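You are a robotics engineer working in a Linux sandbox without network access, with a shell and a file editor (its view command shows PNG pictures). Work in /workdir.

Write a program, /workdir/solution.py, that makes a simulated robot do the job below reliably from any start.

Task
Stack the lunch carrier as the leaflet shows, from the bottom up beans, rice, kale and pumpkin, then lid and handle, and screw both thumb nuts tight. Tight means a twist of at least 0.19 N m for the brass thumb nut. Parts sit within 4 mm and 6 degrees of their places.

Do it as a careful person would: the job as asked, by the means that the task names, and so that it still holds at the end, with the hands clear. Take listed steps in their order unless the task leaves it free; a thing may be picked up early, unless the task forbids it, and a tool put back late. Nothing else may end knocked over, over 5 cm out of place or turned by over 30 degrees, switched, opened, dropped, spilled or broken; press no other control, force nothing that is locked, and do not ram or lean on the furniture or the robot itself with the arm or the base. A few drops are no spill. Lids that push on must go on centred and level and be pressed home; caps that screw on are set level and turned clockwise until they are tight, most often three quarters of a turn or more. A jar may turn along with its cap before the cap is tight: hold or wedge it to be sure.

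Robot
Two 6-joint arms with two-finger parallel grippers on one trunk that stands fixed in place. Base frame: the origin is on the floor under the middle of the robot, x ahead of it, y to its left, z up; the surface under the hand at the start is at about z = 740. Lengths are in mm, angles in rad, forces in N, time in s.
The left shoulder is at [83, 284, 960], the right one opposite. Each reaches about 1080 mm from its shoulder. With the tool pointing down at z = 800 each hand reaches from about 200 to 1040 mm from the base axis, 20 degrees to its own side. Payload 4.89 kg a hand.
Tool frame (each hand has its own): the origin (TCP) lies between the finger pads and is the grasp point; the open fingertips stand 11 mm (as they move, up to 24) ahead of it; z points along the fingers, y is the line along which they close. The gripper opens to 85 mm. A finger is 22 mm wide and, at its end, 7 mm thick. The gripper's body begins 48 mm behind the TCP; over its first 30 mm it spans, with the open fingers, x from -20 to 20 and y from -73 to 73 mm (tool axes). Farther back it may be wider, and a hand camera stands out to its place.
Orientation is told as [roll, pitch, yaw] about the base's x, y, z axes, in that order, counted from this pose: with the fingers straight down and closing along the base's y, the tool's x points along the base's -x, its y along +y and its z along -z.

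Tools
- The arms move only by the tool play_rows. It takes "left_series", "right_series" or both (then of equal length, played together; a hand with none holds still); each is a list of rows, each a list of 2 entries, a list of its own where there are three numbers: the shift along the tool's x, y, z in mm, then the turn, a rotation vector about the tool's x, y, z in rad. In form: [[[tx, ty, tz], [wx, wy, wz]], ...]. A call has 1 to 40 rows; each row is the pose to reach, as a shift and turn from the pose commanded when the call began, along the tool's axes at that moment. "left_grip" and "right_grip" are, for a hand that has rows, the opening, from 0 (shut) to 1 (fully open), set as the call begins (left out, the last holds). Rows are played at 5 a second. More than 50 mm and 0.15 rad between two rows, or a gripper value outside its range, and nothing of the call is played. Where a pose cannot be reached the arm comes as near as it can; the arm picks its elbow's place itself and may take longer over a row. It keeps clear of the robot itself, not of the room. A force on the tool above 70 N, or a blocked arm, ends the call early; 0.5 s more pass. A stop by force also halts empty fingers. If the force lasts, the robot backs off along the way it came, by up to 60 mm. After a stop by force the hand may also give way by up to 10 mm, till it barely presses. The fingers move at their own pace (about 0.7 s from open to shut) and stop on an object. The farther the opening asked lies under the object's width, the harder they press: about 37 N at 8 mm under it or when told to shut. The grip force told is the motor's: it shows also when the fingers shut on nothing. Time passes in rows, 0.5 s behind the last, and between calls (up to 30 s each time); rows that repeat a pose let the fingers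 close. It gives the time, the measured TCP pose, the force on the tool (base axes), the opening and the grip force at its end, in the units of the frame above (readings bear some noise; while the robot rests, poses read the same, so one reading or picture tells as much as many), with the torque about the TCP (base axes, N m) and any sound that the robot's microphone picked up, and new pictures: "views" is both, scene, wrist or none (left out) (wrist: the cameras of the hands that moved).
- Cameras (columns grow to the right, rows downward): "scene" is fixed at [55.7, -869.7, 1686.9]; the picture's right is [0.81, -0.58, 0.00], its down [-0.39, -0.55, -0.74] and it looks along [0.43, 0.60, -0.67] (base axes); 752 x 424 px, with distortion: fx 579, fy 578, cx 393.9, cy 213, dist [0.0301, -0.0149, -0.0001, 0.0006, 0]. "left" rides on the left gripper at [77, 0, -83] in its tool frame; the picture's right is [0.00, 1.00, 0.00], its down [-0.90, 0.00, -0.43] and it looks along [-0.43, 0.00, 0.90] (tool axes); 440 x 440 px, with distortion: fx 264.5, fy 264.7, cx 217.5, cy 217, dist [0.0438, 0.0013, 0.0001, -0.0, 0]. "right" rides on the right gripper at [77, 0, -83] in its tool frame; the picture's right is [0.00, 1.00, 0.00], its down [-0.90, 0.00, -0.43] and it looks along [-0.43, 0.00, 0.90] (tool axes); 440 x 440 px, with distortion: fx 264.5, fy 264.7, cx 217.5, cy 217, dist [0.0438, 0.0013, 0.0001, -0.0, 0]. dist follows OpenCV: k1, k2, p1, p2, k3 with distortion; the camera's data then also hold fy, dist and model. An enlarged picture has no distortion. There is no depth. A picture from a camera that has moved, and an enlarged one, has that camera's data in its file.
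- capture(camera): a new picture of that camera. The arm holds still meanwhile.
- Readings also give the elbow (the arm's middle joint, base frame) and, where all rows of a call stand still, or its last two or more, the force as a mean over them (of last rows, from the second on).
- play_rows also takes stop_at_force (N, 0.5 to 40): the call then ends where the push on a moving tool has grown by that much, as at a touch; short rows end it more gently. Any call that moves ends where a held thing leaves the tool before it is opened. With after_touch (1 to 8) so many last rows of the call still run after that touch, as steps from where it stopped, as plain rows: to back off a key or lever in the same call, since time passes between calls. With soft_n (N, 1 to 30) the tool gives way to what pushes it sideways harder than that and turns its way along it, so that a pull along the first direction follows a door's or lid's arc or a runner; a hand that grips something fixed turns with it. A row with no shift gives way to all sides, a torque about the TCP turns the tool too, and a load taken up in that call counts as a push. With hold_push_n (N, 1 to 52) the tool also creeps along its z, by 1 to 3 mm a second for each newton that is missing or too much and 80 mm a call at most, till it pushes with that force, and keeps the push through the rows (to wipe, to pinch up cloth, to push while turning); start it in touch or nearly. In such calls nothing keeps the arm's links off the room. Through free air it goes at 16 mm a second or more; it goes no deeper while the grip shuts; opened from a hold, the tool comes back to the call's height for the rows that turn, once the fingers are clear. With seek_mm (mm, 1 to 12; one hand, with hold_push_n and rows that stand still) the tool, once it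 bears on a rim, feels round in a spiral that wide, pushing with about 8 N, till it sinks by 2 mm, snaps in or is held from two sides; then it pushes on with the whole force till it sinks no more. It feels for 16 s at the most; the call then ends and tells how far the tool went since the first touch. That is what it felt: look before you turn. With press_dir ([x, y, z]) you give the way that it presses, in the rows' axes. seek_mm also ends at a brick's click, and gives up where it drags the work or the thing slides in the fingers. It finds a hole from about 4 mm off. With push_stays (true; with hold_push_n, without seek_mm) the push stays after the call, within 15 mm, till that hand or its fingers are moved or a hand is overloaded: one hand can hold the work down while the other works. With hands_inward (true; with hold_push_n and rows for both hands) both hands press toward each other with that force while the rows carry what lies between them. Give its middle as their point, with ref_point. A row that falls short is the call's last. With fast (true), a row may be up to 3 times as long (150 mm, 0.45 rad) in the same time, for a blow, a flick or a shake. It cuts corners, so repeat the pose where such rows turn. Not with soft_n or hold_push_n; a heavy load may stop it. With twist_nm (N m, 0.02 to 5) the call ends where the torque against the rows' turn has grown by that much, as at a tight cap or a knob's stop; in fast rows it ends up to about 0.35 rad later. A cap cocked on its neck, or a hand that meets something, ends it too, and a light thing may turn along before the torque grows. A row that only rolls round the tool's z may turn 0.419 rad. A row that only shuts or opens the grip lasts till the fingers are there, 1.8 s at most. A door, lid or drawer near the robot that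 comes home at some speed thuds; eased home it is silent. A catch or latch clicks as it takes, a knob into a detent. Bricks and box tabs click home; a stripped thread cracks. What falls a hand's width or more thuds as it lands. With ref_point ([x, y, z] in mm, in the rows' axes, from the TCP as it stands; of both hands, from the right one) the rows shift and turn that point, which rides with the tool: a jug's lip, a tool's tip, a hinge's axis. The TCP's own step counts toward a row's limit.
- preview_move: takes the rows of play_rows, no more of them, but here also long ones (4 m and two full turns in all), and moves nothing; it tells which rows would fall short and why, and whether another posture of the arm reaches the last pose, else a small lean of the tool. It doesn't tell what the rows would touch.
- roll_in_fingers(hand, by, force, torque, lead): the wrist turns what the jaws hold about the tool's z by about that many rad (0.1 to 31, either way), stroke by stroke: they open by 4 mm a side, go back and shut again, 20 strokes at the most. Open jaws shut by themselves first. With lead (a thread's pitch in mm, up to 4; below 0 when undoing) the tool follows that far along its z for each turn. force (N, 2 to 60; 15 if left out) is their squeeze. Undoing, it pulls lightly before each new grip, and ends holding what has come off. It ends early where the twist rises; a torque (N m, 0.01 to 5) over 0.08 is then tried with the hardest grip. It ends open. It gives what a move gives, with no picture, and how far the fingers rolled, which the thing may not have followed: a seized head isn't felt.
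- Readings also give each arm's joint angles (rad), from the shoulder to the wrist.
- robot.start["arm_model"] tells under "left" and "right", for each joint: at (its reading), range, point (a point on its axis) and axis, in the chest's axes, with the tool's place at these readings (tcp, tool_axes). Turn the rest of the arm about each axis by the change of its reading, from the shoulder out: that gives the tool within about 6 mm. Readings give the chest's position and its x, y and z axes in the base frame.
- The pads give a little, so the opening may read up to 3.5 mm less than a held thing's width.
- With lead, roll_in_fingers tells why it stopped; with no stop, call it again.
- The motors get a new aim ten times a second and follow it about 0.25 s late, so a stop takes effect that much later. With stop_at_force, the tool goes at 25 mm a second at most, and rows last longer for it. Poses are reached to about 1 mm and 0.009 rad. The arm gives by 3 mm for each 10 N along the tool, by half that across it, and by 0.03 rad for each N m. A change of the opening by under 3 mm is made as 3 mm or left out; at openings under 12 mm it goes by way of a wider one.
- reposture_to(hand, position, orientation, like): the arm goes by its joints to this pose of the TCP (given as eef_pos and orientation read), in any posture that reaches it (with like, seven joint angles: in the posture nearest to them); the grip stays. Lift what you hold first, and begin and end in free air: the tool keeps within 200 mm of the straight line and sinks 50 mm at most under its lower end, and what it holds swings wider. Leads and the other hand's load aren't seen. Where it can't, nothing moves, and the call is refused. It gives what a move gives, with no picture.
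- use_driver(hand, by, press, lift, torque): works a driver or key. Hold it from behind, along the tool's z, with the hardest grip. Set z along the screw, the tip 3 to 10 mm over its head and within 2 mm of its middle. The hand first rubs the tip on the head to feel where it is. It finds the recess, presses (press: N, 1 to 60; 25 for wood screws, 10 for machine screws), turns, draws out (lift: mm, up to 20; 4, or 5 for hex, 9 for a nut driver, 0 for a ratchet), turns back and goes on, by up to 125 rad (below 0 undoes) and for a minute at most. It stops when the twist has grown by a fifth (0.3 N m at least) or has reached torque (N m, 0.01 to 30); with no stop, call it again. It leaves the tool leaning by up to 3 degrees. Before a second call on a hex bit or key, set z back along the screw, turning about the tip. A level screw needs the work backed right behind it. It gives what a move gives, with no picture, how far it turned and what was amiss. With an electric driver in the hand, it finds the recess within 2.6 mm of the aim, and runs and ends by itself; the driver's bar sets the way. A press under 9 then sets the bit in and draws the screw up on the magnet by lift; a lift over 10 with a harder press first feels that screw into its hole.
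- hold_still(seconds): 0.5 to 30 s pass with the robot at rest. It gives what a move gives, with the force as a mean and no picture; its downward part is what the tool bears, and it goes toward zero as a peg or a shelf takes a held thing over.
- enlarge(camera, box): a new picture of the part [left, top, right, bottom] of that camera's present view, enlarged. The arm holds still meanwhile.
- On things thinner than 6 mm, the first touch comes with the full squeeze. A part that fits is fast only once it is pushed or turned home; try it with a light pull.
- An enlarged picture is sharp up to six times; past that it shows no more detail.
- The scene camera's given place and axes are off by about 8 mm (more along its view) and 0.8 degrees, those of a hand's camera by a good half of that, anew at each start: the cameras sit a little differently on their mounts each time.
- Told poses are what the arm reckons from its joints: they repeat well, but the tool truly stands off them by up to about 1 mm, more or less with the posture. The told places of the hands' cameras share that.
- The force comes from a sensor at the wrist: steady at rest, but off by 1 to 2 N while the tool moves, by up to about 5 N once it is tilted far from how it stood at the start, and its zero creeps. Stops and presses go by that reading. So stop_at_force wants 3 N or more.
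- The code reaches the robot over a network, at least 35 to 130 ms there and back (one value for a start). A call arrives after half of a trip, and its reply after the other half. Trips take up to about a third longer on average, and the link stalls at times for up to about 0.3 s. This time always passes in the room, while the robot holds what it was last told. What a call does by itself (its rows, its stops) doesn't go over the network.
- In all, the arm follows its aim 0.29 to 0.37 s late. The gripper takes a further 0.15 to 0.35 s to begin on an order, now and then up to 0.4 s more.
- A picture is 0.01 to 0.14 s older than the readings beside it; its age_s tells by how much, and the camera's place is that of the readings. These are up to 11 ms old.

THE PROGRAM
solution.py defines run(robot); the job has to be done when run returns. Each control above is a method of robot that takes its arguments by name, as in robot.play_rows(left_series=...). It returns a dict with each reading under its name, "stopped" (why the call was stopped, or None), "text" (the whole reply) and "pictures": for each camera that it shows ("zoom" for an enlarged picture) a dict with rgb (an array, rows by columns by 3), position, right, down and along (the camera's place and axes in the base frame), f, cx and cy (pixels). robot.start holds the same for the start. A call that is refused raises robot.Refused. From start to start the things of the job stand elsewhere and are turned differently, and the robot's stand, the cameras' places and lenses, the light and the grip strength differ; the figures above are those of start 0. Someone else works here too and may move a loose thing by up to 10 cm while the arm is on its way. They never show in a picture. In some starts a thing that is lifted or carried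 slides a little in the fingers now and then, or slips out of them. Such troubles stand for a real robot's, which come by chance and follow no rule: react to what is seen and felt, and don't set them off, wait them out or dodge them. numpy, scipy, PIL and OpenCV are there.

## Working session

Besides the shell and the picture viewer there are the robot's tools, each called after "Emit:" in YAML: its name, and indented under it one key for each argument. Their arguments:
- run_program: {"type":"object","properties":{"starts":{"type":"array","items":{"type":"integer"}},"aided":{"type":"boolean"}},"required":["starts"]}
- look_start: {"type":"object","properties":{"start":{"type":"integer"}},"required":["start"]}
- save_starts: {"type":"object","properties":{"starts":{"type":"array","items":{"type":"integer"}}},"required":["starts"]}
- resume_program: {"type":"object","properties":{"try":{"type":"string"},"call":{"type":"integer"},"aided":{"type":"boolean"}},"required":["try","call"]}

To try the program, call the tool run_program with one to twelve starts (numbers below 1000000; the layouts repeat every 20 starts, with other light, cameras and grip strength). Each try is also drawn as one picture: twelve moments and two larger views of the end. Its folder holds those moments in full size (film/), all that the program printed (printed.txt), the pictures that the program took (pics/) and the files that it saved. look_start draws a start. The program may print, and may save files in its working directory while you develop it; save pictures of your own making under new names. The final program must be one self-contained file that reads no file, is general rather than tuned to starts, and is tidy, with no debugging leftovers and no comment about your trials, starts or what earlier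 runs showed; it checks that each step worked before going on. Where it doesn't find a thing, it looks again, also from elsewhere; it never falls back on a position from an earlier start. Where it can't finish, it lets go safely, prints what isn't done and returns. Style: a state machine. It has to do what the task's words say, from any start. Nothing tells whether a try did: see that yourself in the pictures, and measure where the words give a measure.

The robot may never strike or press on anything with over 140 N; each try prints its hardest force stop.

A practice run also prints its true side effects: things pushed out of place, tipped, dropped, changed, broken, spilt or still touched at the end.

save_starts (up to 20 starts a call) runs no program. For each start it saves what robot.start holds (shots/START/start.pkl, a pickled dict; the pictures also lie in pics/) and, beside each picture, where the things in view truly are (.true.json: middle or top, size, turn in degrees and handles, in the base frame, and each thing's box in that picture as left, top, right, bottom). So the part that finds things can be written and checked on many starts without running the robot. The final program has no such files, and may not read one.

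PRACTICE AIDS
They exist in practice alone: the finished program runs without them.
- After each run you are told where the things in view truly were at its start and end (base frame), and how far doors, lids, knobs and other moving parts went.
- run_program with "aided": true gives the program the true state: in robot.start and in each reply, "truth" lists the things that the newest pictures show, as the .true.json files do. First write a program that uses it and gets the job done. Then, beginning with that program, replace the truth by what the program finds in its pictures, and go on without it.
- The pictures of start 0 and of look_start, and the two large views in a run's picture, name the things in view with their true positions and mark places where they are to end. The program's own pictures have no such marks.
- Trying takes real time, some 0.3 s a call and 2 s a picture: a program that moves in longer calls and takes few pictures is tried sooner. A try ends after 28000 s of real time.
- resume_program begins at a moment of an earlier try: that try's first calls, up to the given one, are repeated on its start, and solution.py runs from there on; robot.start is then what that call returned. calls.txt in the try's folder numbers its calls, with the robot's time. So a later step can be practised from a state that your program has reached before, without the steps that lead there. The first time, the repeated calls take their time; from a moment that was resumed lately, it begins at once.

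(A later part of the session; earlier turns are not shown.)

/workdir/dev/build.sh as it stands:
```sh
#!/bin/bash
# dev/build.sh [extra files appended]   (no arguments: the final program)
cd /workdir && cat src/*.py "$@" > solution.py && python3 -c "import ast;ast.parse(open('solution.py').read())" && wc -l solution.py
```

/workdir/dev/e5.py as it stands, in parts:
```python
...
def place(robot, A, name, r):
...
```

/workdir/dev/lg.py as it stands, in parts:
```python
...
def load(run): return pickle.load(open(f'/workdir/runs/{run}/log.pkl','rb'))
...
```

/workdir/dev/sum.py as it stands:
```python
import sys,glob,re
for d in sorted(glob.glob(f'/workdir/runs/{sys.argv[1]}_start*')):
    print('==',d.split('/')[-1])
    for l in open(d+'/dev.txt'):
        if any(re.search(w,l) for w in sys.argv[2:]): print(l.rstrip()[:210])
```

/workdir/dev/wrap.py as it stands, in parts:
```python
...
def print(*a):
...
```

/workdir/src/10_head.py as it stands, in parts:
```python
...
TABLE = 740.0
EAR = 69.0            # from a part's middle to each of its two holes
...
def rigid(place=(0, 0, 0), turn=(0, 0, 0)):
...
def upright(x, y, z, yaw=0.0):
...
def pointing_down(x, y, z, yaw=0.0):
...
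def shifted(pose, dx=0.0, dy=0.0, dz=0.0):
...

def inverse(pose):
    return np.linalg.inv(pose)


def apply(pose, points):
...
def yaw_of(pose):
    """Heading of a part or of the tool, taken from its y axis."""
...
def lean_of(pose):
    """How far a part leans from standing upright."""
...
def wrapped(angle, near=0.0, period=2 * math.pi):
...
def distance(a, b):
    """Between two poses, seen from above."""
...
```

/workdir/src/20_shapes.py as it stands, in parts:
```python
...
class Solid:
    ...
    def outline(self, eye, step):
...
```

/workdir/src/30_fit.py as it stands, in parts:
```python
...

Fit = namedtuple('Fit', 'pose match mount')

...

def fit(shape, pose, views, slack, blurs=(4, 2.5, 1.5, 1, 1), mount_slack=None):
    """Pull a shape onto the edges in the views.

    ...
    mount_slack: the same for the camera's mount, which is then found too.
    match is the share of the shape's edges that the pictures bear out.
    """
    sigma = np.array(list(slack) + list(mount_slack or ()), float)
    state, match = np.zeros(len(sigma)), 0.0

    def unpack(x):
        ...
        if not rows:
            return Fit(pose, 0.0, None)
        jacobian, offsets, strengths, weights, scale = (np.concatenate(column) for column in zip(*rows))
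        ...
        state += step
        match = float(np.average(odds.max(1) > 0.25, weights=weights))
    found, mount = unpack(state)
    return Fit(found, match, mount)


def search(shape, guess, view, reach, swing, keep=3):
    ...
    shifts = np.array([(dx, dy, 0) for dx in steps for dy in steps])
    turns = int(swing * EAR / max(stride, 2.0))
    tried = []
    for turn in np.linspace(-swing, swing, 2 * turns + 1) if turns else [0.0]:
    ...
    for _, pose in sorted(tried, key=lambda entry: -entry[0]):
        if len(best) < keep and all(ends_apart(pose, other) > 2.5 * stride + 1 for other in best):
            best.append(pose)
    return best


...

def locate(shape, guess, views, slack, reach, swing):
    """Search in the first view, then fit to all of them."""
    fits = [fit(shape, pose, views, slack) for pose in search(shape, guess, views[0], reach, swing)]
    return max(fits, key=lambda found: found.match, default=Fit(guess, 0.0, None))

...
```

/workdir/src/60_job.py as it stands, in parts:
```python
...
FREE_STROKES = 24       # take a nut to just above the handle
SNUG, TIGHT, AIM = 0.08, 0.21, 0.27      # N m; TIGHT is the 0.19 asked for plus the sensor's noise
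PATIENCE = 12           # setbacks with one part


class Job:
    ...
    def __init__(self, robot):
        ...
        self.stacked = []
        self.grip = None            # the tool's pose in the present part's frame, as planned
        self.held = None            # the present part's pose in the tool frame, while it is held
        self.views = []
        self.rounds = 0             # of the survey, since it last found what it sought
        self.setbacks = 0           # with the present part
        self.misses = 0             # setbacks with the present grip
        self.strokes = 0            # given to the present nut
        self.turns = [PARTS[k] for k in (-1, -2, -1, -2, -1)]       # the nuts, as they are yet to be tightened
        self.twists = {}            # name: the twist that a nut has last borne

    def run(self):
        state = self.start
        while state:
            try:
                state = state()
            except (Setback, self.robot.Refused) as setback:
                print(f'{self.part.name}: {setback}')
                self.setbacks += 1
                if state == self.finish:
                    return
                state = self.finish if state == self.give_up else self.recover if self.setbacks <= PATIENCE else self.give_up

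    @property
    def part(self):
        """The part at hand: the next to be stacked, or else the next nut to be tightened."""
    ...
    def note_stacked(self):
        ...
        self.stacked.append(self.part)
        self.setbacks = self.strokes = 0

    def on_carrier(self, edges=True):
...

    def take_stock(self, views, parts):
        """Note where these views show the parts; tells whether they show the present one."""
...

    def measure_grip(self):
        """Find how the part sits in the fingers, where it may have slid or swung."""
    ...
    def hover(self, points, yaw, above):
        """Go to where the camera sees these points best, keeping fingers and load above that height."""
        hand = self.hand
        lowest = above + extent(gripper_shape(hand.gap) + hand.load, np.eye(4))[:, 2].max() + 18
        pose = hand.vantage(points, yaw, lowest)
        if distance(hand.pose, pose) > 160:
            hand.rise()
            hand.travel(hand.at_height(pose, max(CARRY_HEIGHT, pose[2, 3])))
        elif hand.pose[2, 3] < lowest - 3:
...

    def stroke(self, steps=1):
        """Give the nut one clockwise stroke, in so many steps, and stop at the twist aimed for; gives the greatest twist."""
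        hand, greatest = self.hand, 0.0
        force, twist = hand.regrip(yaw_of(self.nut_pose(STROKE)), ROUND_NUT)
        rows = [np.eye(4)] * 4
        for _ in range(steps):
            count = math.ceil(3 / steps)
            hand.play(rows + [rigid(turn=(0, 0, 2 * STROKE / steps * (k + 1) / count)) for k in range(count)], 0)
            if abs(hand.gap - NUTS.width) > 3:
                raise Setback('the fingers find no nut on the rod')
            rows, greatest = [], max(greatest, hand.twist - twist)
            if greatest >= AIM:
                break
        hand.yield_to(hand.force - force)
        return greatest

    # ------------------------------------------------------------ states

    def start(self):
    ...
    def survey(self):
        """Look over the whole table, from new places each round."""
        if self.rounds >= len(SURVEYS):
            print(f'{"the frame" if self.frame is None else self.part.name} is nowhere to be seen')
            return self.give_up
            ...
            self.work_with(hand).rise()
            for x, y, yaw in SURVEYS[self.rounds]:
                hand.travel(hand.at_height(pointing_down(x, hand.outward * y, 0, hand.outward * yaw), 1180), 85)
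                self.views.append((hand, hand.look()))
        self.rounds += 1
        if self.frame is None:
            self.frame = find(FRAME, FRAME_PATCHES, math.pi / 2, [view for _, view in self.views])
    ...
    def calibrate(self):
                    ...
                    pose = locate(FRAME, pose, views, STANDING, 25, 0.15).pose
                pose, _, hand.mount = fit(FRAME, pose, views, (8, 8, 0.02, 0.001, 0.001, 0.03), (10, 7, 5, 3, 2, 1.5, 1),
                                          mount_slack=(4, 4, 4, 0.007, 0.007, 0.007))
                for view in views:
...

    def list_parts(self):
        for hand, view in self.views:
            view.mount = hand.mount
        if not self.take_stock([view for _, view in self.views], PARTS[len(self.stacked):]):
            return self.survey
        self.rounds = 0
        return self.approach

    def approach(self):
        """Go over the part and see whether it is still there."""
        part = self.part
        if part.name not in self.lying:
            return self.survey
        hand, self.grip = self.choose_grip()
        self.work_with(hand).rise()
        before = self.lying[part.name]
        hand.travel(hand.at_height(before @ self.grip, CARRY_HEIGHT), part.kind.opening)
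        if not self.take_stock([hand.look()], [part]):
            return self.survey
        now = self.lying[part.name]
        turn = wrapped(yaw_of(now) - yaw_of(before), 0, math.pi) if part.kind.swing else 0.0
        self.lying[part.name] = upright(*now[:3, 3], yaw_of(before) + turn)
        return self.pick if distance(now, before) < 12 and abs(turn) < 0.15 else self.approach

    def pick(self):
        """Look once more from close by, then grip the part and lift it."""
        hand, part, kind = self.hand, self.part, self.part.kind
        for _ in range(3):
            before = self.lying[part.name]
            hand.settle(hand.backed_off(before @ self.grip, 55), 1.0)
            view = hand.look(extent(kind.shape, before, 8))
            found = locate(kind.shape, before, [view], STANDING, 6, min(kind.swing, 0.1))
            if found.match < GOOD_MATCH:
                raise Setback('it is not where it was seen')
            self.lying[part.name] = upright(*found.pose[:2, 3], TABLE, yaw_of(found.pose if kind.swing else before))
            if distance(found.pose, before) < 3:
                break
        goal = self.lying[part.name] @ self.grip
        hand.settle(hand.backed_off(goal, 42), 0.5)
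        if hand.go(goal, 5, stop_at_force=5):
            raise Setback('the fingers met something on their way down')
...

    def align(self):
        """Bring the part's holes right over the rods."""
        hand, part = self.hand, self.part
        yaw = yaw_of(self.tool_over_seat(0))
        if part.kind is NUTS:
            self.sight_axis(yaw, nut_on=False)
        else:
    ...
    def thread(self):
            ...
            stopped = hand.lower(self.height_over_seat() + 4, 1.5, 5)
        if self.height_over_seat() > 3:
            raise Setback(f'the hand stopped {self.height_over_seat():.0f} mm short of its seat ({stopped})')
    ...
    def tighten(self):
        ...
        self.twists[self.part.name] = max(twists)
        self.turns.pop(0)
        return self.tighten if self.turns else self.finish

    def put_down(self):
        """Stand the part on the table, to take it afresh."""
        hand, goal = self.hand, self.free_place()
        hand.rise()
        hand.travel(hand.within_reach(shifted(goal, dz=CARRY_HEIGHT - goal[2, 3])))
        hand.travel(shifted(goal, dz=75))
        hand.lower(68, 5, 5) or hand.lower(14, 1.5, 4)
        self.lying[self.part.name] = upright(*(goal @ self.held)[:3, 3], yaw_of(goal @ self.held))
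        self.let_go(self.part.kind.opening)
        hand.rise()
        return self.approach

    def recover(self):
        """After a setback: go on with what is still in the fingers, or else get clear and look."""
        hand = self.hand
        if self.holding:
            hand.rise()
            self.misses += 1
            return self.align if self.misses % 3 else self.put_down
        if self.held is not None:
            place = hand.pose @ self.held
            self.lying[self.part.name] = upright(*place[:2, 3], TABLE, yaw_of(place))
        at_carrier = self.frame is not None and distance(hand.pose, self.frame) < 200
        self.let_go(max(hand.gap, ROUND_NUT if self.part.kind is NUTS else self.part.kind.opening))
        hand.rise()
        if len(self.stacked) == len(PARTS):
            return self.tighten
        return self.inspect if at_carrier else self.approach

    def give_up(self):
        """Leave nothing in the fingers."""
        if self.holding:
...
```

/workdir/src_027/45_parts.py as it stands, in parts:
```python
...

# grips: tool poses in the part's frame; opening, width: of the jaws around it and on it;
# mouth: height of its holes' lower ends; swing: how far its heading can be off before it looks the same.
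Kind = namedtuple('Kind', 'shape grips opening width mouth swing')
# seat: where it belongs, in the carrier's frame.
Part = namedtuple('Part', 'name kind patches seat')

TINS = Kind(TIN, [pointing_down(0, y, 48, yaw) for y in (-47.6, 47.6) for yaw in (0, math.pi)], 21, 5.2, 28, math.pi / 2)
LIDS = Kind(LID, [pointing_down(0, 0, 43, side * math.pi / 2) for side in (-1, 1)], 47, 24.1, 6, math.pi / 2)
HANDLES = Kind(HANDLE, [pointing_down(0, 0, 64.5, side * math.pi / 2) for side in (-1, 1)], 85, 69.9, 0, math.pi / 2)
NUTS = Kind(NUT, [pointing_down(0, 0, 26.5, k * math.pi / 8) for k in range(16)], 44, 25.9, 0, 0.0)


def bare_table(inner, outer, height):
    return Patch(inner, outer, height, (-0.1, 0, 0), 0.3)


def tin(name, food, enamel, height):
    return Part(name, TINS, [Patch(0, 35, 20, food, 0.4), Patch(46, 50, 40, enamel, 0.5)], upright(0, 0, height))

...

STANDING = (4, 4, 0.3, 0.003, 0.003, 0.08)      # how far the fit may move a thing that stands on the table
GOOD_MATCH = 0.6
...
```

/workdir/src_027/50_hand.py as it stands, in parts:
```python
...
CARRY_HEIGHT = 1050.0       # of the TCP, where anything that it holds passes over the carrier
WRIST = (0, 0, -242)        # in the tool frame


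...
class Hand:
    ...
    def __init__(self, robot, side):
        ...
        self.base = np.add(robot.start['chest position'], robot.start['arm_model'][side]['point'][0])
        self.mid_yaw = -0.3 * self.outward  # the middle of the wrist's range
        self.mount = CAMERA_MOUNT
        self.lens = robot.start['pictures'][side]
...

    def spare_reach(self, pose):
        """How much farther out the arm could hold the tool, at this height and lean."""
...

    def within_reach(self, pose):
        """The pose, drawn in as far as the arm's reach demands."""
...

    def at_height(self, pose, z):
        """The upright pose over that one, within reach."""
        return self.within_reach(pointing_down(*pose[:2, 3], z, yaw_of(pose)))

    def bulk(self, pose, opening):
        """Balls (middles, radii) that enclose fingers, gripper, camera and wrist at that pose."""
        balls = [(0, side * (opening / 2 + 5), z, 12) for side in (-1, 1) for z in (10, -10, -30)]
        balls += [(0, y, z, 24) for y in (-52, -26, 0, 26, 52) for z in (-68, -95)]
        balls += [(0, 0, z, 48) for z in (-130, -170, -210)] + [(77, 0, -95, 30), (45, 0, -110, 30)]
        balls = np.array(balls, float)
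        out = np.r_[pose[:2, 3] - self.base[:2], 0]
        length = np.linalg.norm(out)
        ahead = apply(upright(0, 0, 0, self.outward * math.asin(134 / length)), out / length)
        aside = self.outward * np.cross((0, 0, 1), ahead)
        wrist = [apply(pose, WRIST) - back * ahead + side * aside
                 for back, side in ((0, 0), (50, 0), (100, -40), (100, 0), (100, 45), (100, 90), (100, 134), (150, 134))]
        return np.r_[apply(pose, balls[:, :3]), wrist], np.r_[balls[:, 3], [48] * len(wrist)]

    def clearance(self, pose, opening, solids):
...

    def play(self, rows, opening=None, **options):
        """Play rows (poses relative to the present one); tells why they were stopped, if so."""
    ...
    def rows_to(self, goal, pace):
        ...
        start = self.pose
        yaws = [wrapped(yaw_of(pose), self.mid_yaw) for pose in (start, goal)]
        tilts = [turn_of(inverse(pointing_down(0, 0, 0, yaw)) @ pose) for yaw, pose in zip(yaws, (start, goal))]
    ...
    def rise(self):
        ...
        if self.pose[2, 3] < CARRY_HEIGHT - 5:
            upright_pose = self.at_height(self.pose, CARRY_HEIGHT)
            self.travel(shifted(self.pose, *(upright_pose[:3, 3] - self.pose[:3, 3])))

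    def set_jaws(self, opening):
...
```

```bash
cd /workdir && python3 - <<'E'
import json,glob,collections,numpy as np
for s in range(20):
    T={}
    for f in glob.glob(f'shots/{s}/**/*.true.json',recursive=True):
        d=json.load(open(f)); d=d if isinstance(d,list) else d.get('things',d)
        for t in d: T[(t['name'],round(t['centre'][0]))]=t
    if s==0: print(list(T.values())[0], [t for t in T.values() if 'leaf' in t['name']])
    def c(w): return ' '.join('%4.0f,%4.0f'%tuple(t['centre'][:2]) for t in T.values() if w in t['name'])
    print(s,'F',c('frame'),'| L',c('leaflet'),'| nuts',c('nut'),'| H',c('handle'),'| maxx',max(round(t['centre'][0]) for t in T.values() if 'leaf' not in t['name']))
E
python3 - <<'E'
exec(open('/workdir/dev/lg.py').read())
log=load('028_start45')
print(len(log)); 
for e in log[-2:]:
    print(e['state'],e['part'],[t for t in e['truth'] if 'handle' in t['name']])
E
```

```text
{'name': 'lunch carrier frame', 'centre': [512.0, 243.0, 834.0], 'size': [176.0, 120.0, 189.0], 'yaw': -148.0, 'tilt': 0, 'foot_top_z': [740.0, 929.0], 'box': [-10, 62, 191, 258]} [{'name': 'lunch carrier leaflet', 'centre': [942.0, -22.0, 873.0], 'size': [420.0, 193.0, 265.0], 'yaw': -94.0, 'tilt': 0, 'foot_top_z': [740.0, 1005.0], 'box': [-14, 322, 142, 449]}]
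0 F  512, 243 | L  942, -22 | nuts  761, 420  530,  55 | H  613,-348 | maxx 761
1 F  503,   3 | L  914, -48 | nuts  779, 236  773, 303 | H  683,-468 | maxx 779
2 F  544, -45 | L  | nuts  672, 350  755, 306 | H  921,-368 | maxx 921
3 F  573, -57 | L  | nuts  902, 181  643, 357 | H  575,-395 | maxx 902
4 F  547,-143 | L  | nuts  463, 115  652, 191 | H  770,-310 | maxx 770
5 F  612, -63 | L 1028,-105 | nuts  729, 340  863, 277 | H  742,-561 | maxx 863
6 F  597,  37 | L 1009, -87 | nuts  854, 124  869, 214 | H  900,-379 | maxx 900
7 F  554, -51 | L 1006, -67 | nuts  777, 399  542, 360 | H  785,-495 | maxx 788
8 F  514,  16 | L  | nuts  854, 354  759, 400 | H  597,-427 | maxx 854
9 F  518,  71 | L  | nuts  594, 256  510, 365 | H  528,-329 | maxx 737
10 F  472,  41 | L  | nuts  494, 290  628, 425 | H  560,-276 | maxx 752
11 F  543,  86 | L  935, 209 | nuts  753, 497  615, 458 | H  811,-206 | maxx 811
12 F  550,  54 | L  | nuts  729, 444  766, 300 | H  489,-362 | maxx 766
13 F  531,  22 | L  | nuts  628, 493  515, 451 | H  739,-315 | maxx 739
14 F  640, -79 | L  | nuts  770, 364  734, 311 | H  720,-541 | maxx 958
15 F  513,  13 | L  | nuts  610, 273  598, 400 | H  708,-429 | maxx 843
16 F  680,-103 | L  | nuts  909, 156  828, 162 | H  814,-510 | maxx 917
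17 F  642, -14 | L  | nuts  759, 141  610, 206 | H  730,-442 | maxx 862
18 F  470, 109 | L  | nuts  815, 293  452, 249 | H  684,-233 | maxx 815
19 F  613, 123 | L  | nuts  675, 238  804, 402 | H  653,-378 | maxx 900Traceback (most recent call last):
  File "<stdin>", line 2, in <module>
  File "<string>", line 3, in load
FileNotFoundError: [Errno 2] No such file or directory: '/workdir/runs/028_start45/log.pkl'
```

```bash
cd /workdir && ls shots/1 shots/1/pics; grep -h -i "leaflet" runs/02[78]*/printed.txt | head; ls runs/028_start42; python3 - <<'E'
from PIL import Image
import glob
ims=[Image.open(sorted(glob.glob(f'/workdir/shots/{s}/pics/*scene.png'))[0]) for s in (1,11,16,2)]
M=Image.new('RGB',(752*2,424*2))
for k,i in enumerate(ims): M.paste(i,((k%2)*752,(k//2)*424))
M.resize((1128,636)).save('/workdir/v/a.png')
E
```

```text
shots/1:
pics
start.pkl

shots/1/pics:
000_left.json
000_left.png
000_left.true.json
000_right.json
000_right.png
000_right.true.json
000_scene.json
000_scene.png
000_scene.true.json
calls.txt
dev.txt
film
film.png
log.pkl
pics
printed.txt
snaps.pkl
solution.py
```

View /workdir/v/a.png

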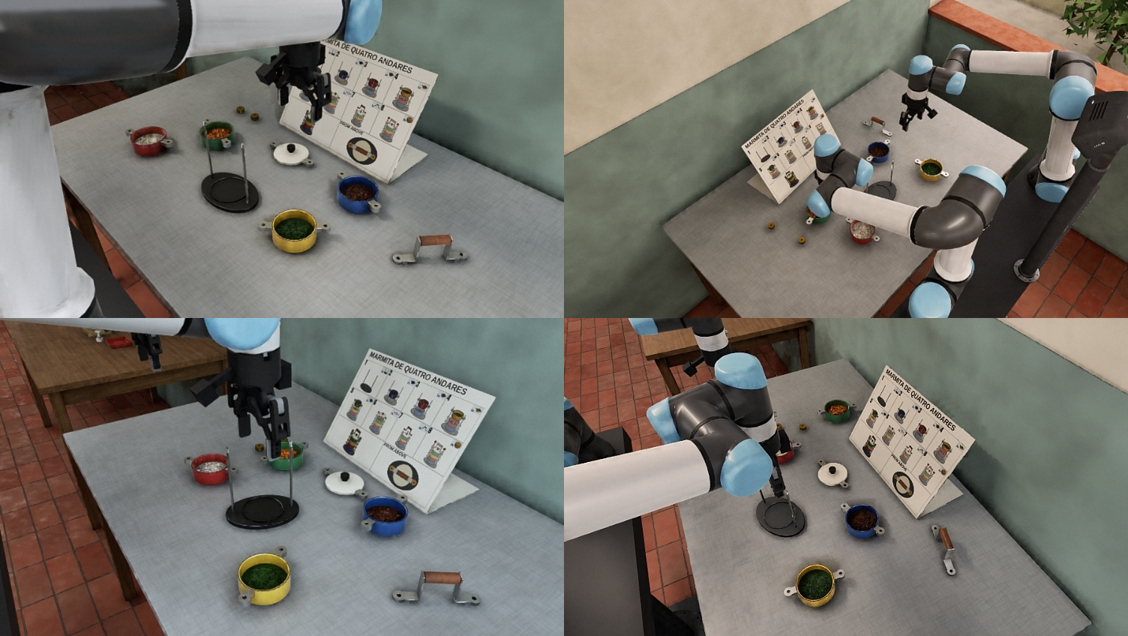

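```bash
cd /workdir
python3 dev/sum.py 028 'strokes .*S' | cut -c1-230 | head -34
```

```text
== 028_start42
== 028_start44
    strokes . . . . . 0.10/0 7 9 11 12 12 14 13 14 14 12 12 15 17 16 15 15 11 15 12 15 S0.16/0 17 13 18 19 19 18 13 13 16 14 15 19 22 18 19 22 24 20 24 23 S0.26/3 13 18 21 21 34 S0.36/0 grip 38.7
    strokes 14 15 10 14 14 17 16 13 18 17 17 18 18 20 20 21 24 18 27 S0.28/0 grip 38.9
    strokes 27 S0.28/4 grip 38.8
    strokes 23 27 26 23 26 24 27 26 28 31 S0.29/1 grip 38.8
== 028_start45
== 028_start46
    strokes 0.02/5 . . . . 0.13/1 13 11 16 12 11 12 13 14 16 14 15 15 18 15 18 17 16 16 18 18 S0.18/1 21 23 19 19 21 22 25 25 22 21 24 23 33 S0.30/1 grip 44.0
    strokes 21 17 21 23 24 23 24 22 25 27 26 28 S0.27/4 grip 43.6
    strokes 14 7 16 35 S0.33/1 grip 43.0
    strokes 27 30 S0.27/1 grip 43.5
== 028_start47
    strokes 0.02/5 . . . 0.08/2 5 5 6 6 8 5 7 6 7 6 9 7 7 8 8 7 9 8 7 9 S0.08/2 -3 6 9 10 9 12 9 11 11 10 11 13 12 16 14 14 15 16 16 18 S0.19/2 3 9 16 17 19 19 18 19 18 17 20 20 22 20 23 20 24 23 17 22 S0.26/2 
    strokes 9 1 12 16 17 16 17 17 17 17 16 22 20 24 22 25 24 24 25 24 S0.25/5 11 20 24 27 S0.29/2 grip 24.2
    strokes 12 10 2 10 24 29 S0.30/4 grip 23.7
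    strokes 5 2 14 24 26 S0.28/2 grip 24.1
== 028_start48
    strokes 0.06/3 . . . 0.09/0 4 3 4 6 7 5 8 7 9 10 8 7 7 6 6 9 9 12 7 9 S0.13/1 9 8 9 9 9 12 11 9 11 12 10 11 13 17 12 16 17 17 13 13 S0.18/1 8 14 15 18 21 21 18 18 22 24 S0.27/0 grip 19.7
    strokes 2 11 18 21 20 19 22 21 24 22 22 21 22 23 22 18 17 14 10 9 S0.25/0 12 9 7 0 17 22 23 27 S0.30/0 grip 19.3
    strokes 19 22 27 S0.27/0 grip 19.6
    strokes 18 16 15 8 8 -1 12 22 28 S0.30/1 grip 19.9
== 028_start49
== 028_start50
    strokes . . . . 0.07/1 0.13/1 7 5 8 12 10 14 13 12 11 10 13 13 12 13 12 17 14 16 16 18 S0.17/1 3 11 18 17 18 17 19 18 21 18 22 21 21 21 22 21 23 23 23 24 S0.25/1 5 18 21 35 S0.36/1 grip 28.4
    strokes 5 0 14 17 18 20 21 20 20 20 23 22 22 20 22 28 S0.28/1 grip 29.2
    strokes 5 11 24 34 S0.35/0 grip 28.8
    strokes 27 17 15 12 7 1 12 26 24 24 28 29 30 S0.28/0 grip 29.3
== 028_start52
    strokes 0.02/4 . . . . 0.14/0 10 11 14 15 14 15 13 13 12 13 16 14 17 16 16 16 19 20 16 20 S0.22/1 7 18 19 18 19 20 21 21 22 24 22 21 22 23 25 23 24 36 S0.36/1 grip 28.2
    strokes 18 20 20 23 24 23 25 25 24 27 25 27 23 20 15 -5 10 24 25 25 S0.25/3 14 23 27 S0.27/3 grip 28.5
    strokes 42 S0.41/1 grip 28.8
    strokes 6 17 27 27 27 30 S0.29/1 grip 28.7
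== 028_start53
```

```bash
cd /workdir && cp -r src src_028 && python3 - <<'E'
import re
def sub(f, a, b, count=1):
    s = open(f).read()
    assert a in s, (f, a)
    open(f, 'w').write(s.replace(a, b, count))

f = 'src/10_head.py'
sub(f, '''def inverse(pose):''', '''def leaned(tool, angle):
    """The tool, turned about the line along which it closes so that its camera goes up."""
    return tool @ rigid(turn=(0, angle, 0))


def inverse(pose):''')

f = 'src/30_fit.py'
sub(f, "Fit = namedtuple('Fit', 'pose match mount')", """# match: the share of a shape's edges that the pictures bear out; evidence: those, less the others.
Fit = namedtuple('Fit', 'pose match evidence mount', defaults=(0.0, 0.0, None))
NEAR, FAR = (4, 2.5, 1.5, 1, 1), (10, 7, 5, 3, 2, 1.5, 1)      # pixels over which edges pull, pass by pass""")
sub(f, "def fit(shape, pose, views, slack, blurs=(4, 2.5, 1.5, 1, 1), mount_slack=None):", "def fit(shape, pose, views, slack, blurs=NEAR, mount_slack=None):")
sub(f, """    match is the share of the shape's edges that the pictures bear out.
""", "")
sub(f, "    state, match = np.zeros(len(sigma)), 0.0\n", "    state = np.zeros(len(sigma))\n")
sub(f, "            return Fit(pose, 0.0, None)", "            return Fit(pose)")
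sub(f, """        match = float(np.average(odds.max(1) > 0.25, weights=weights))
    found, mount = unpack(state)
    return Fit(found, match, mount)""", """    found, mount = unpack(state)
    borne_out = weights[odds.max(1) > 0.25].sum()
    return Fit(found, borne_out / weights.sum(), 2 * borne_out - weights.sum(), mount)""")
sub(f, "    turns = int(swing * EAR / max(stride, 2.0))\n", """    lever = min(EAR, np.abs(extent(shape, np.eye(4))[:, :2]).max())
    turns = int(swing * lever / max(stride, 2.0))
""")
sub(f, """        if len(best) < keep and all(ends_apart(pose, other) > 2.5 * stride + 1 for other in best):
            best.append(pose)
    return best
""", """        apart = (distance(pose, other) + lever * abs(wrapped(yaw_of(pose) - yaw_of(other))) for other in best)
        if len(best) < keep and min(apart, default=math.inf) > 2.5 * stride + 1:
            best.append(pose)
    return best
""")
s = open(f).read()
s = re.sub(r'def ends_apart.*?\n\n\n', '', s, flags=re.S)
open(f, 'w').write(s)
sub(f, "def locate(shape, guess, views, slack, reach, swing):", "def locate(shape, guess, view, slack, reach, swing, blurs=NEAR):")
sub(f, '''    """Search in the first view, then fit to all of them."""
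    fits = [fit(shape, pose, views, slack) for pose in search(shape, guess, views[0], reach, swing)]
    return max(fits, key=lambda found: found.match, default=Fit(guess, 0.0, None))''', '''    """The best fit among the likeliest poses near a guess."""
    fits = [fit(shape, pose, [view], slack, blurs) for pose in search(shape, guess, view, reach, swing)]
    return max(fits, key=lambda found: found.match, default=Fit(guess))''')

f = 'src/45_parts.py'
s = open(f).read()
a = s.index("# grips: tool poses"); b = s.index("def bare_table")
s = s[:a] + '''# grips: tool poses in the part's frame; opening, width: of the jaws around it and on it;
# mouth: height of its holes' lower ends; core: height of what the fingers hold it by;
# swing: how far its heading can be off before it looks the same; falls: its tilts about x once fallen over.
Kind = namedtuple('Kind', 'shape grips opening width mouth core swing falls')
# seat: where it belongs, in the carrier's frame.
Part = namedtuple('Part', 'name kind patches seat')

TINS = Kind(TIN, [pointing_down(0, y, 48, yaw) for y in (-47.6, 47.6) for yaw in (0, math.pi)],
            opening=21, width=5.2, mouth=28, core=30, swing=math.pi / 2, falls=())
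LIDS = Kind(LID, [pointing_down(0, 0, 43, side * math.pi / 2) for side in (-1, 1)],
            opening=47, width=24.1, mouth=6, core=30, swing=math.pi / 2, falls=())
HANDLES = Kind(HANDLE, [pointing_down(0, 0, 64.5, side * math.pi / 2) for side in (-1, 1)],
               opening=85, width=69.9, mouth=0, core=58, swing=math.pi / 2, falls=(math.pi / 2,))
NUTS = Kind(NUT, [pointing_down(0, 0, 26.5, k * math.pi / 8) for k in range(16)],
            opening=44, width=25.9, mouth=0, core=11, swing=0.0, falls=(math.pi / 4, math.pi / 2, math.pi))


''' + s[b:]
a = s.index("STANDING = ")
s = s[:a] + '''STANDING = (4, 4, 0.3, 0.003, 0.003, 0.08)      # how far the fit may move a thing that rests on the table
ASKEW = (6, 6, 8, 0.15, 0.15, 0.08)             # the same for one that rests on something else
GOOD_MATCH, CLOSE_MATCH = 0.6, 0.8


def sightings(patches, views, avoid=()):
    """Where the views show these colours, away from the poses to avoid: (pose, view), the likeliest first."""
    seen = [(misfit, upright(x, y, TABLE), view) for view in views for misfit, x, y in spot(patches, view)]
    return [(pose, view) for _, pose, view in sorted(seen, key=lambda each: each[0])
            if all(distance(pose, other) > 24 for other in avoid)]


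def find(shape, patches, swing, views, avoid=()):
    """The pose of a thing that stands on the table, by its colours and then its edges; None if no view shows it."""
    for guess, view in sightings(patches, views, avoid)[:4]:
        found = locate(shape, guess, view, STANDING, 35 if shape is FRAME else 20 if swing else 10, swing)
        if found.match > GOOD_MATCH:
            return upright(*found.pose[:2, 3], TABLE, yaw_of(found.pose))
    return None


def refit(kind, guess, view, reach, swing, slack=STANDING):
    """Find a part near a guess; it keeps the guess's height and tilt unless the slack is ASKEW."""
    pivot = rigid(apply(guess, (0, 0, kind.core)))
    lie = inverse(pivot) @ guess
    found = locate(moved(kind.shape, lie), pivot, view, slack, reach, swing, FAR if slack is ASKEW else NEAR)
    level = upright(*found.pose[:2, 3], pivot[2, 3], yaw_of(found.pose) if swing else 0.0)
    return found._replace(pose=(found.pose if slack is ASKEW else level) @ lie)


def or_askew(kind, found, view, reach, swing):
    """That fit, unless the part is plainly better taken to rest askew on something."""
    if found.match > CLOSE_MATCH:
        return found
    askew = refit(kind, found.pose, view, reach, swing, ASKEW)
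    return askew if askew.match > max(found.match + 0.15, GOOD_MATCH + 0.1) else found


def make_out(part, place, view):
    """How a part lies whose colours show at that place: upright, fallen over or askew."""
    kind, fits = part.kind, []
    ray = place[:3, 3] + (0, 0, part.patches[0].height) - view.eye
    for tilt in (0.0, *kind.falls):
        lie = rigid(turn=(tilt, 0, 0)) @ rigid((0, 0, -kind.core))
        height = TABLE - extent(kind.shape, lie)[:, 2].min()
        guess = rigid(view.eye + ray * (height - view.eye[2]) / ray[2]) @ lie
        swing = math.pi if 0 < tilt < math.pi else kind.swing
        fits.append(refit(kind, guess, view, 20 if kind.swing else 10, swing))
    return or_askew(kind, max(fits, key=lambda found: found.evidence), view, 20 if kind.swing else 5, kind.swing)


def makeshift_grips(kind, pose):
    """Grips across a part that has fallen over or is hemmed in, good only for putting it down again."""
    core, floor, grips = apply(pose, (0, 0, kind.core)), extent(kind.shape, pose)[:, 2].min(), []
    for grip, lean in itertools.product(kind.grips, (-0.45, 0.0, 0.45, 0.8) if kind.falls else ()):
        if abs((pose @ grip)[2, 1]) < 0.15:
            tool = leaned(pointing_down(*core, yaw_of(pose @ grip)), lean) @ rigid((0, 0, kind.core - grip[2, 3]))
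            lowest = extent(gripper_shape(kind.width), tool)[:, 2].min()
            grips.append(inverse(pose) @ shifted(tool, dz=max(0, max(floor, TABLE) + 2.5 - lowest)))
    return grips


def righting(held):
    """The tool's lean that has a part, held so, most nearly upright, as far as the hand can lean over a table."""
    return min(np.arange(-0.45, 1.16, 0.02), key=lambda lean: lean_of(leaned(pointing_down(0, 0, 0), lean) @ held))
'''
open(f, 'w').write(s)

f = 'src/50_hand.py'
sub(f, "WRIST = (0, 0, -242)        # in the tool frame\n", """CLEAR_X = 700.0             # up to here the TCP and its load keep off the leaflet at the table's far edge
WRIST = (0, 0, -242)        # in the tool frame
""")
sub(f, "        self.mid_yaw = -0.3 * self.outward  # the middle of the wrist's range\n", "")
s = open(f).read()
a = s.index("    def spare_reach"); b = s.index("    def within_reach")
s = s[:a] + '''    def heading(self, pose):
        """The way the arm points with the tool at that pose: the middle of the yaws that the wrist can give."""
        x, y, _ = apply(pose, WRIST) - self.base
        return math.atan2(y, x) + self.outward * math.asin(134 / max(math.hypot(x, y), 134))

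    def wrist(self, pose, back, aside):
        """Points of the wrist, whose links go 100 mm back and then 134 mm aside to the forearm."""
        heading = self.heading(pose)
        across = np.array([-math.sin(heading), math.cos(heading), 0])
        link = np.cross(across, pose[:3, 2])
        return apply(pose, WRIST) + np.outer(back, link / np.linalg.norm(link)) + np.outer(aside, self.outward * across)

    def spare_reach(self, pose):
        """How much farther out the arm could hold the tool, at this height and lean."""
        x, y, z = self.wrist(pose, 100, 134)[0] - self.base
        return math.sqrt(max(817 ** 2 - z ** 2, 0)) - math.hypot(x, y)

    def wrist_turn(self, pose):
        return abs(wrapped(yaw_of(pose) - self.heading(pose)))

''' + s[b:]
a = s.index("    def at_height"); b = s.index("    def play")
s = s[:a] + '''    def at_height(self, pose, z):
        return self.within_reach(shifted(pose, dz=z - pose[2, 3]))

    def bulk(self, pose, opening):
        """Balls (middles, radii) that enclose load, fingers, gripper, camera and wrist at that pose."""
        balls = [(0, side * (opening / 2 + 5), z, 12) for side in (-1, 1) for z in (10, -10, -30)]
        balls += [(0, y, z, 24) for y in (-52, -26, 0, 26, 52) for z in (-68, -95)]
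        balls += [(0, 0, z, 48) for z in (-130, -170, -210)] + [(77, 0, -95, 30), (45, 0, -110, 30)]
        balls += [(*point, 0) for solid in self.load if solid.edges for point in solid.outline(np.zeros(3), 20)[0]]
        balls = np.array(balls, float)
        wrist = self.wrist(pose, (0, 50, 100, 100, 100, 100, 100, 150), (0, 0, -40, 0, 45, 90, 134, 134))
        return np.r_[apply(pose, balls[:, :3]), wrist], np.r_[balls[:, 3], [48] * len(wrist)]

    def clearance(self, pose, opening, solids):
        middles, radii = self.bulk(pose, opening)
        return min((solid.distance_to(middles) - radii).min() for solid in solids)

''' + s[b:]
open(f, 'w').write(s)
sub(f, "wrapped(yaw_of(pose), self.mid_yaw) for", "wrapped(yaw_of(pose), self.heading(pose)) for")
sub(f, """            upright_pose = self.at_height(self.pose, CARRY_HEIGHT)
            self.travel(shifted(self.pose, *(upright_pose[:3, 3] - self.pose[:3, 3])))
""", """            self.travel(self.at_height(self.pose, CARRY_HEIGHT))

    def skim(self, goal, solids):
        \"\"\"Take the load toward the goal without lifting it, back from the far edge first, until it nears a solid.\"\"\"
        x, y, z = self.pose[:3, 3]
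        tilt = inverse(pointing_down(x, y, z, yaw_of(self.pose))) @ self.pose
        for corner in (self.pose.copy(), goal):
            end = pointing_down(min(corner[0, 3], CLEAR_X), corner[1, 3], z, yaw_of(corner)) @ tilt
            way = [self.pose @ row for row in self.rows_to(end, 15)]
            free = list(itertools.takewhile(lambda pose: self.clearance(pose, self.gap, solids) > 20, way))
            if len(free) > 1:
                self.travel(free[-1])
            if len(free) < len(way):
                return
""")
E
grep -n "at_height\|mid_yaw\|locate(" src/*.py | cut -c1-170
```

```text
src/30_fit.py:164:def locate(shape, guess, view, slack, reach, swing, blurs=NEAR):
src/45_parts.py:63:        found = locate(shape, guess, view, STANDING, 35 if shape is FRAME else 20 if swing else 10, swing)
src/45_parts.py:73:    found = locate(moved(kind.shape, lie), pivot, view, slack, reach, swing, FAR if slack is ASKEW else NEAR)
src/50_hand.py:66:    def at_height(self, pose, z):
src/50_hand.py:135:            self.travel(self.at_height(self.pose, 870))
src/50_hand.py:137:            self.travel(self.at_height(self.pose, CARRY_HEIGHT))
src/50_hand.py:179:        return next((pose for pose in poses if self.spare_reach(pose) > 12), self.at_height(pose, lowest))
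src/60_job.py:109:                way = [pose, hand.backed_off(pose, 55)] + [hand.at_height(pose, z) for z in (870, 930, 990)]
src/60_job.py:163:            hand.travel(hand.at_height(pose, max(CARRY_HEIGHT, pose[2, 3])))
src/60_job.py:175:            found = max((locate(whole, self.frame, [view], STANDING, reach, swing) for reach, swing in ((40, 0.4), (125, 1.2))),
src/60_job.py:193:            found = max((locate(shape, self.frame, [view], (3, 3, 1, 0.004, 0.004, 0.05), 8, 0.1) for shape in shapes),
src/60_job.py:216:        found = locate(shape, pose @ axis, [view], (1.5, 1.5, 2, 0.001, 0.001, 0.001), 2.5, 0)
src/60_job.py:238:        yaw = wrapped(yaw_of(self.frame), self.hand.mid_yaw, math.pi)
src/60_job.py:245:        hand.travel(hand.at_height(self.nut_pose(), hand.pose[2, 3]), ROUND_NUT)
src/60_job.py:283:                hand.travel(hand.at_height(pointing_down(x, hand.outward * y, 0, hand.outward * yaw), 1180), 85)
src/60_job.py:297:                goal = pointing_down(*self.frame[:2, 3], z, hand.mid_yaw + yaw) @ rigid((-x, -y, 0))
src/60_job.py:298:                hand.travel(hand.at_height(goal, z))
src/60_job.py:301:                    pose = locate(FRAME, pose, views, STANDING, 25, 0.15).pose
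src/60_job.py:328:        hand.travel(hand.at_height(before @ self.grip, CARRY_HEIGHT), part.kind.opening)
src/60_job.py:343:            found = locate(kind.shape, before, [view], STANDING, 6, min(kind.swing, 0.1))
src/60_job.py:406:        found = locate(part.kind.shape, seat, [view], (2, 2, 3, 0.02, 0.02, 0.03), 4, min(part.kind.swing, 0.05))
```

```bash
cd /workdir && python3 - <<'E'
import re
f = 'src/60_job.py'
def sub(a, b, count=1):
    s = open(f).read()
    assert a in s, a
    open(f, 'w').write(s.replace(a, b, count))
def between(a, b, new):
    s = open(f).read(); i = s.index(a); j = s.index(b, i)
    open(f, 'w').write(s[:i] + new + s[j:])

sub("PATIENCE = 12           # setbacks with one part\n", """HULL = drum(88, 0, 240, radius_y=60)     # encloses the carrier
MOST_STEPS, MOST_SURVEYS = 70, 6         # spent on one part
""")
between("        self.grip = None ", "        self.strokes = 0 ", """        self.held = None            # the present part's pose in the tool frame, while it is held
        self.tries = 0              # at the rods, left to the present grip
        self.views = []             # of the last survey
        self.in_vain = []           # places where the present part was looked for and not found
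        self.surveys = 0            # made for the present part since it was last gripped
        self.steps = 0              # spent on the present part
""")
between("    def run(self):", "    @property\n    def part", """    def run(self):
        state = self.start
        while state:
            self.steps += 1
            try:
                state = state()
            except (Setback, self.robot.Refused) as setback:
                print(f'{self.part.name}: {setback}')
                state = {self.finish: None, self.give_up: self.finish}.get(state, self.recover)
            if self.steps > MOST_STEPS and state not in (None, self.finish):
                state = self.give_up

""")
sub("        self.setbacks = self.strokes = 0\n", "        self.in_vain, self.steps, self.strokes = [], 0, 0\n")
between("    def take_stock", "    def measure_grip", '''    def times_in_vain(self, place):
        return sum(distance(place, other) < 25 for other in self.in_vain)

    def hints(self, views):
        """Places that show the present part's colours; those that were tried in vain come last or not at all."""
        others = [pose for name, pose in self.lying.items() if name != self.part.name]
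        places = [place for place, _ in sightings(self.part.patches, views, others) if self.times_in_vain(place) < 3]
        return sorted(places, key=self.times_in_vain)

    def best_grip(self, grips):
        """The hand and grip that keep farthest from other things and from the arm's limits, and the room they have."""
        kind, solids, options = self.part.kind, self.obstacles(), [(math.inf, self.hand, None, -math.inf)]
        for grip in grips:
            pose = self.lying[self.part.name] @ grip
            tilt_left = lean_of(leaned(pointing_down(0, 0, 0), righting(inverse(grip))) @ inverse(grip))
            for hand in (hand for hand in self.hands if hand.wrist_turn(pose) < 2.7):
                spare = min(hand.spare_reach(pose), hand.spare_reach(pointing_down(*self.frame[:2, 3], 1020)))
                back = hand.backed_off(pose, 55)
                way = [pose, back] + [hand.at_height(back, z) for z in (870, 930, 990) if z > back[2, 3]]
                room = spare if spare < 0 else min(hand.clearance(step, kind.opening, solids) for step in way)
                farthest = hand.bulk(pose, kind.opening)[0][:, 0].max()
                cost = (1000 * (room < 0) + 200 * tilt_left - 4 * min(room, 25) - min(spare, 50) - 0.03 * spare
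                        + 0.3 * max(farthest, 830) + 4 * hand.wrist_turn(pose) - 5 * (hand is self.hand))
                options.append((cost, hand, grip, room))
        return min(options, key=lambda option: option[0])[1:]

    def free_place(self):
        """The tool's pose that has the held part on the table nearby, clear of everything else."""
        hand, solids, options = self.hand, self.obstacles(), []
        tilt = leaned(pointing_down(0, 0, 0), righting(self.held))
        height = TABLE - extent(gripper_shape(hand.gap) + hand.load, tilt)[:, 2].min()
        for x, y in itertools.product(range(420, CLEAR_X + 1, 40), range(-480, 481, 40)):
            tool = upright(x, y, height, hand.heading(upright(x, y, 0))) @ tilt
            if hand.spare_reach(tool) > 60 and distance(tool, upright(*hand.base)) > 380:
                room = min(solid.distance_to([(tool @ self.held)[:3, 3]])[0] for solid in solids)
                beyond = max(0, hand.bulk(tool, hand.gap)[0][:, 0].max() - 770)
                worth = min(room, 150) + 3 * min(hand.clearance(tool, hand.gap, solids), 30) - 3 * beyond
                options.append((worth - 0.05 * distance(tool, hand.pose), tool))
        return max(options, key=lambda option: option[0])[1]

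''')
sub("""        pose = hand.vantage(points, yaw, lowest)
        if distance""", """        pose = hand.vantage(points, yaw, lowest)
        if hand.load and hand.pose[2, 3] < lowest - 60:
            hand.skim(pose, [HULL.moved(self.frame)])
        if distance""")
sub("""        \"\"\"Go to where the camera sees these points best, keeping fingers and load above that height.\"\"\"
""", """        \"\"\"Go to where the camera sees these points best, with fingers and load above that height.

        A load is lifted only once it is beside the carrier, so that it never has far to fall on the way.
        \"\"\"
""")
s = open(f).read()
s = s.replace(", [view], STANDING, reach, swing)", ", view, STANDING, reach, swing)").replace("self.frame, [view], (3, 3", "self.frame, view, (3, 3")
s = s.replace("pose @ axis, [view], (1.5", "pose @ axis, view, (1.5").replace("locate(FRAME, pose, views, STANDING", "locate(FRAME, pose, views[0], STANDING")
s = s.replace("seat, [view], (2, 2", "seat, view, (2, 2").replace("self.hand.mid_yaw, math.pi", "self.hand.heading(self.frame), math.pi").replace("hand.mid_yaw + yaw", "hand.heading(self.frame) + yaw")
s = s.replace("pose, _, hand.mount = fit(FRAME, pose, views, (8, 8, 0.02, 0.001, 0.001, 0.03), (10, 7, 5, 3, 2, 1.5, 1),\n                                          mount_slack=(4, 4, 4, 0.007, 0.007, 0.007))",
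  "found = fit(FRAME, pose, views, (8, 8, 0.02, 0.001, 0.001, 0.03), FAR, (4, 4, 4, 0.007, 0.007, 0.007))\n                pose, hand.mount = found.pose, found.mount")
open(f, 'w').write(s)
between("    def stroke(", "    # ---", '''    def stroke(self, steps=1):
        """Give the nut one clockwise stroke, in so many steps, or until it bears the twist aimed for.

        Gives the twist that it has borne: of several readings, the second highest.
        """
        hand, twists = self.hand, []
        force, idle = hand.regrip(yaw_of(self.nut_pose(STROKE)), ROUND_NUT)
        count = math.ceil(3 / steps)
        turn = [rigid(turn=(0, 0, 2 * STROKE / steps * (k + 1) / count)) for k in range(count)]
        while len(twists) < steps and sum(twist >= AIM for twist in twists) < 2:
            hand.play(turn if twists else [np.eye(4)] * 4 + turn, 0)
            if abs(hand.gap - NUTS.width) > 3:
                raise Setback('the fingers find no nut on the rod')
            twists.append(hand.twist - idle)
        hand.yield_to(hand.force - force)
        return sorted(twists)[-2:][0]

''')
sub("0.08, 0.21, 0.27 ", "0.08, 0.21, 0.26 ")
sub("""        if self.rounds >= len(SURVEYS):
            print(f'{"the frame" if self.frame is None else self.part.name} is nowhere to be seen')""", """        if self.surveys >= MOST_SURVEYS:
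            print(f'The {"frame" if self.frame is None else self.part.name} is nowhere to be had.')""")
sub("SURVEYS[self.rounds]", "SURVEYS[self.surveys % len(SURVEYS)]")
sub("        self.rounds += 1\n", "        self.surveys += 1\n")
between("    def list_parts", "    def align", '''    def list_parts(self):
        """Note where the survey shows the loose parts, or at least the present one's colours."""
        for hand, view in self.views:
            view.mount = hand.mount
        views, self.lying = [view for _, view in self.views], {}
        for part in PARTS[len(self.stacked):]:
            pose = find(part.kind.shape, part.patches, part.kind.swing, views, [self.frame, *self.lying.values()])
            if pose is not None and self.times_in_vain(pose) < 3:
                self.lying[part.name] = pose
        for place in self.hints(views)[:1]:
            self.lying.setdefault(self.part.name, place)
        return self.approach

    def approach(self):
        """Go over the part and see where and how it lies now."""
        part = self.part
        if part.name not in self.lying:
            return self.survey
        before = self.lying[part.name] = upright(*self.lying[part.name][:2, 3], TABLE, yaw_of(self.lying[part.name]))
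        hand = self.work_with(self.best_grip(part.kind.grips)[0])
        hand.rise()
        yaw = hand.heading(before) + (0, 1.2, -1.2)[self.times_in_vain(before) % 3]
        hand.travel(hand.within_reach(pointing_down(*before[:2, 3], CARRY_HEIGHT, yaw)), part.kind.opening)
        for place in self.hints([hand.look()])[:3]:
            view = hand.look(extent([drum(105 if part.kind.swing else 35, 0, part.patches[0].height)], place))
            view.screens += self.obstacles()
            found = make_out(part, place, view)
            if found.match > GOOD_MATCH:
                self.lying[part.name] = found.pose
                return self.pick
        self.in_vain.append(before)
        return self.survey

    def pick(self):
        """Look once more from close by, then grip the part and lift it just over the other loose things."""
        name, kind = self.part.name, self.part.kind
        hand, grip, room = self.best_grip(kind.grips if lean_of(self.lying[name]) < 0.55 else [])
        usual = room >= 0
        if not usual:
            hand, grip, room = self.best_grip(makeshift_grips(kind, self.lying[name]))
        if room < 0:
            print(f'{name}: no hand can get at it')
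            self.in_vain.append(self.lying[name])
            return self.survey
        self.work_with(hand).rise()
        hand.travel(hand.at_height(hand.backed_off(self.lying[name] @ grip, 55), CARRY_HEIGHT), kind.opening)
        for _ in range(3):
            before = self.lying[name]
            hand.settle(hand.backed_off(before @ grip, 55), 1.0)
            view = hand.look(extent(kind.shape, before, 8))
            view.screens += self.obstacles()
            swing = 0.1 if kind.swing or 0.55 < lean_of(before) < 2.5 else 0.0
            found = or_askew(kind, refit(kind, before, view, 6, swing), view, 6, swing)
            if found.match < GOOD_MATCH:
                self.in_vain.append(before)
                raise Setback('it is not where it was seen')
            self.lying[name] = found.pose
            if distance(found.pose, before) < 3:
                break
        goal = self.lying[name] @ grip
        hand.settle(hand.backed_off(goal, 42), 0.5)
        if hand.go(goal, 5, stop_at_force=5):
            raise Setback('the fingers met something on their way down')
        hand.set_jaws(0)
        if abs(hand.gap - kind.width) > 2.5:
            raise Setback(f'the fingers shut at {hand.gap:.1f} mm')
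        self.held, self.tries, self.surveys, self.in_vain = inverse(grip), 3 if usual else 0, 0, []
        hand.load = moved(kind.shape, self.held)
        tallest = max(extent(part.kind.shape, np.eye(4))[:, 2].max() for part in PARTS[len(self.stacked) + 1:] + PARTS[-1:])
        hand.travel(hand.backed_off(hand.pose, max(55, tallest + 22)))
        if not usual:
            return self.put_down
        self.measure_grip()
        return self.align

''')
sub("""        hand, part = self.hand, self.part
        yaw = yaw_of(self.tool_over_seat(0))
""", """        hand, part = self.hand, self.part
        self.tries -= 1
        yaw = yaw_of(self.tool_over_seat(0))
""")
sub("        if self.height_over_seat() > 3:", "        if self.height_over_seat() > 4.5:")
sub("""        self.turns.pop(0)
""", """        self.turns.pop(0)
        self.steps = 0
""")
between("    def put_down", "    def give_up", '''    def put_down(self):
        """Set the part on the table, as nearly upright as can be, to take it afresh."""
        hand, goal = self.hand, self.free_place()
        hand.skim(goal, [HULL.moved(self.frame)])
        if distance(hand.pose, goal) > 20:
            hand.rise()
            hand.travel(hand.at_height(pointing_down(*goal[:3, 3], yaw_of(goal)), CARRY_HEIGHT))
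        hand.travel(shifted(goal, dz=75))
        hand.lower(66, 5, 5) or hand.lower(16, 1.5, 3)
        self.lying[self.part.name] = goal @ self.held
        self.let_go(self.part.kind.opening)
        hand.rise()
        return self.approach

    def recover(self):
        """After a setback: go on with what is still in the fingers, or else get clear and look."""
        hand = self.hand
        at_carrier = self.frame is not None and distance(hand.pose, self.frame) < 200
        if self.holding:
            if at_carrier:
                hand.rise()
            return self.align if self.tries > 0 else self.put_down
        if self.held is not None:
            self.lying[self.part.name] = hand.pose @ self.held
        self.let_go(max(hand.gap, ROUND_NUT if self.part.kind is NUTS else self.part.kind.opening))
        hand.rise()
        if len(self.stacked) == len(PARTS):
            return self.tighten
        return self.inspect if at_carrier else self.approach

''')
E
sed -i 's/^CLEAR_X = 700.0  /CLEAR_X = 700    /' src/50_hand.py; dev/build.sh; grep -n "rounds\|setbacks\|misses\|self.grip\|take_stock\|choose_grip" src/*.py dev/wrap.py | cut -c1-140
```

```text
1283 solution.py
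dev/wrap.py:73:_hook(Job, 'choose_grip', lambda s, r: print('    grip', r[0].side, _say(s.lying[s.part.name] @ r[1]), 'spare %.0f' % r[0].sp
```

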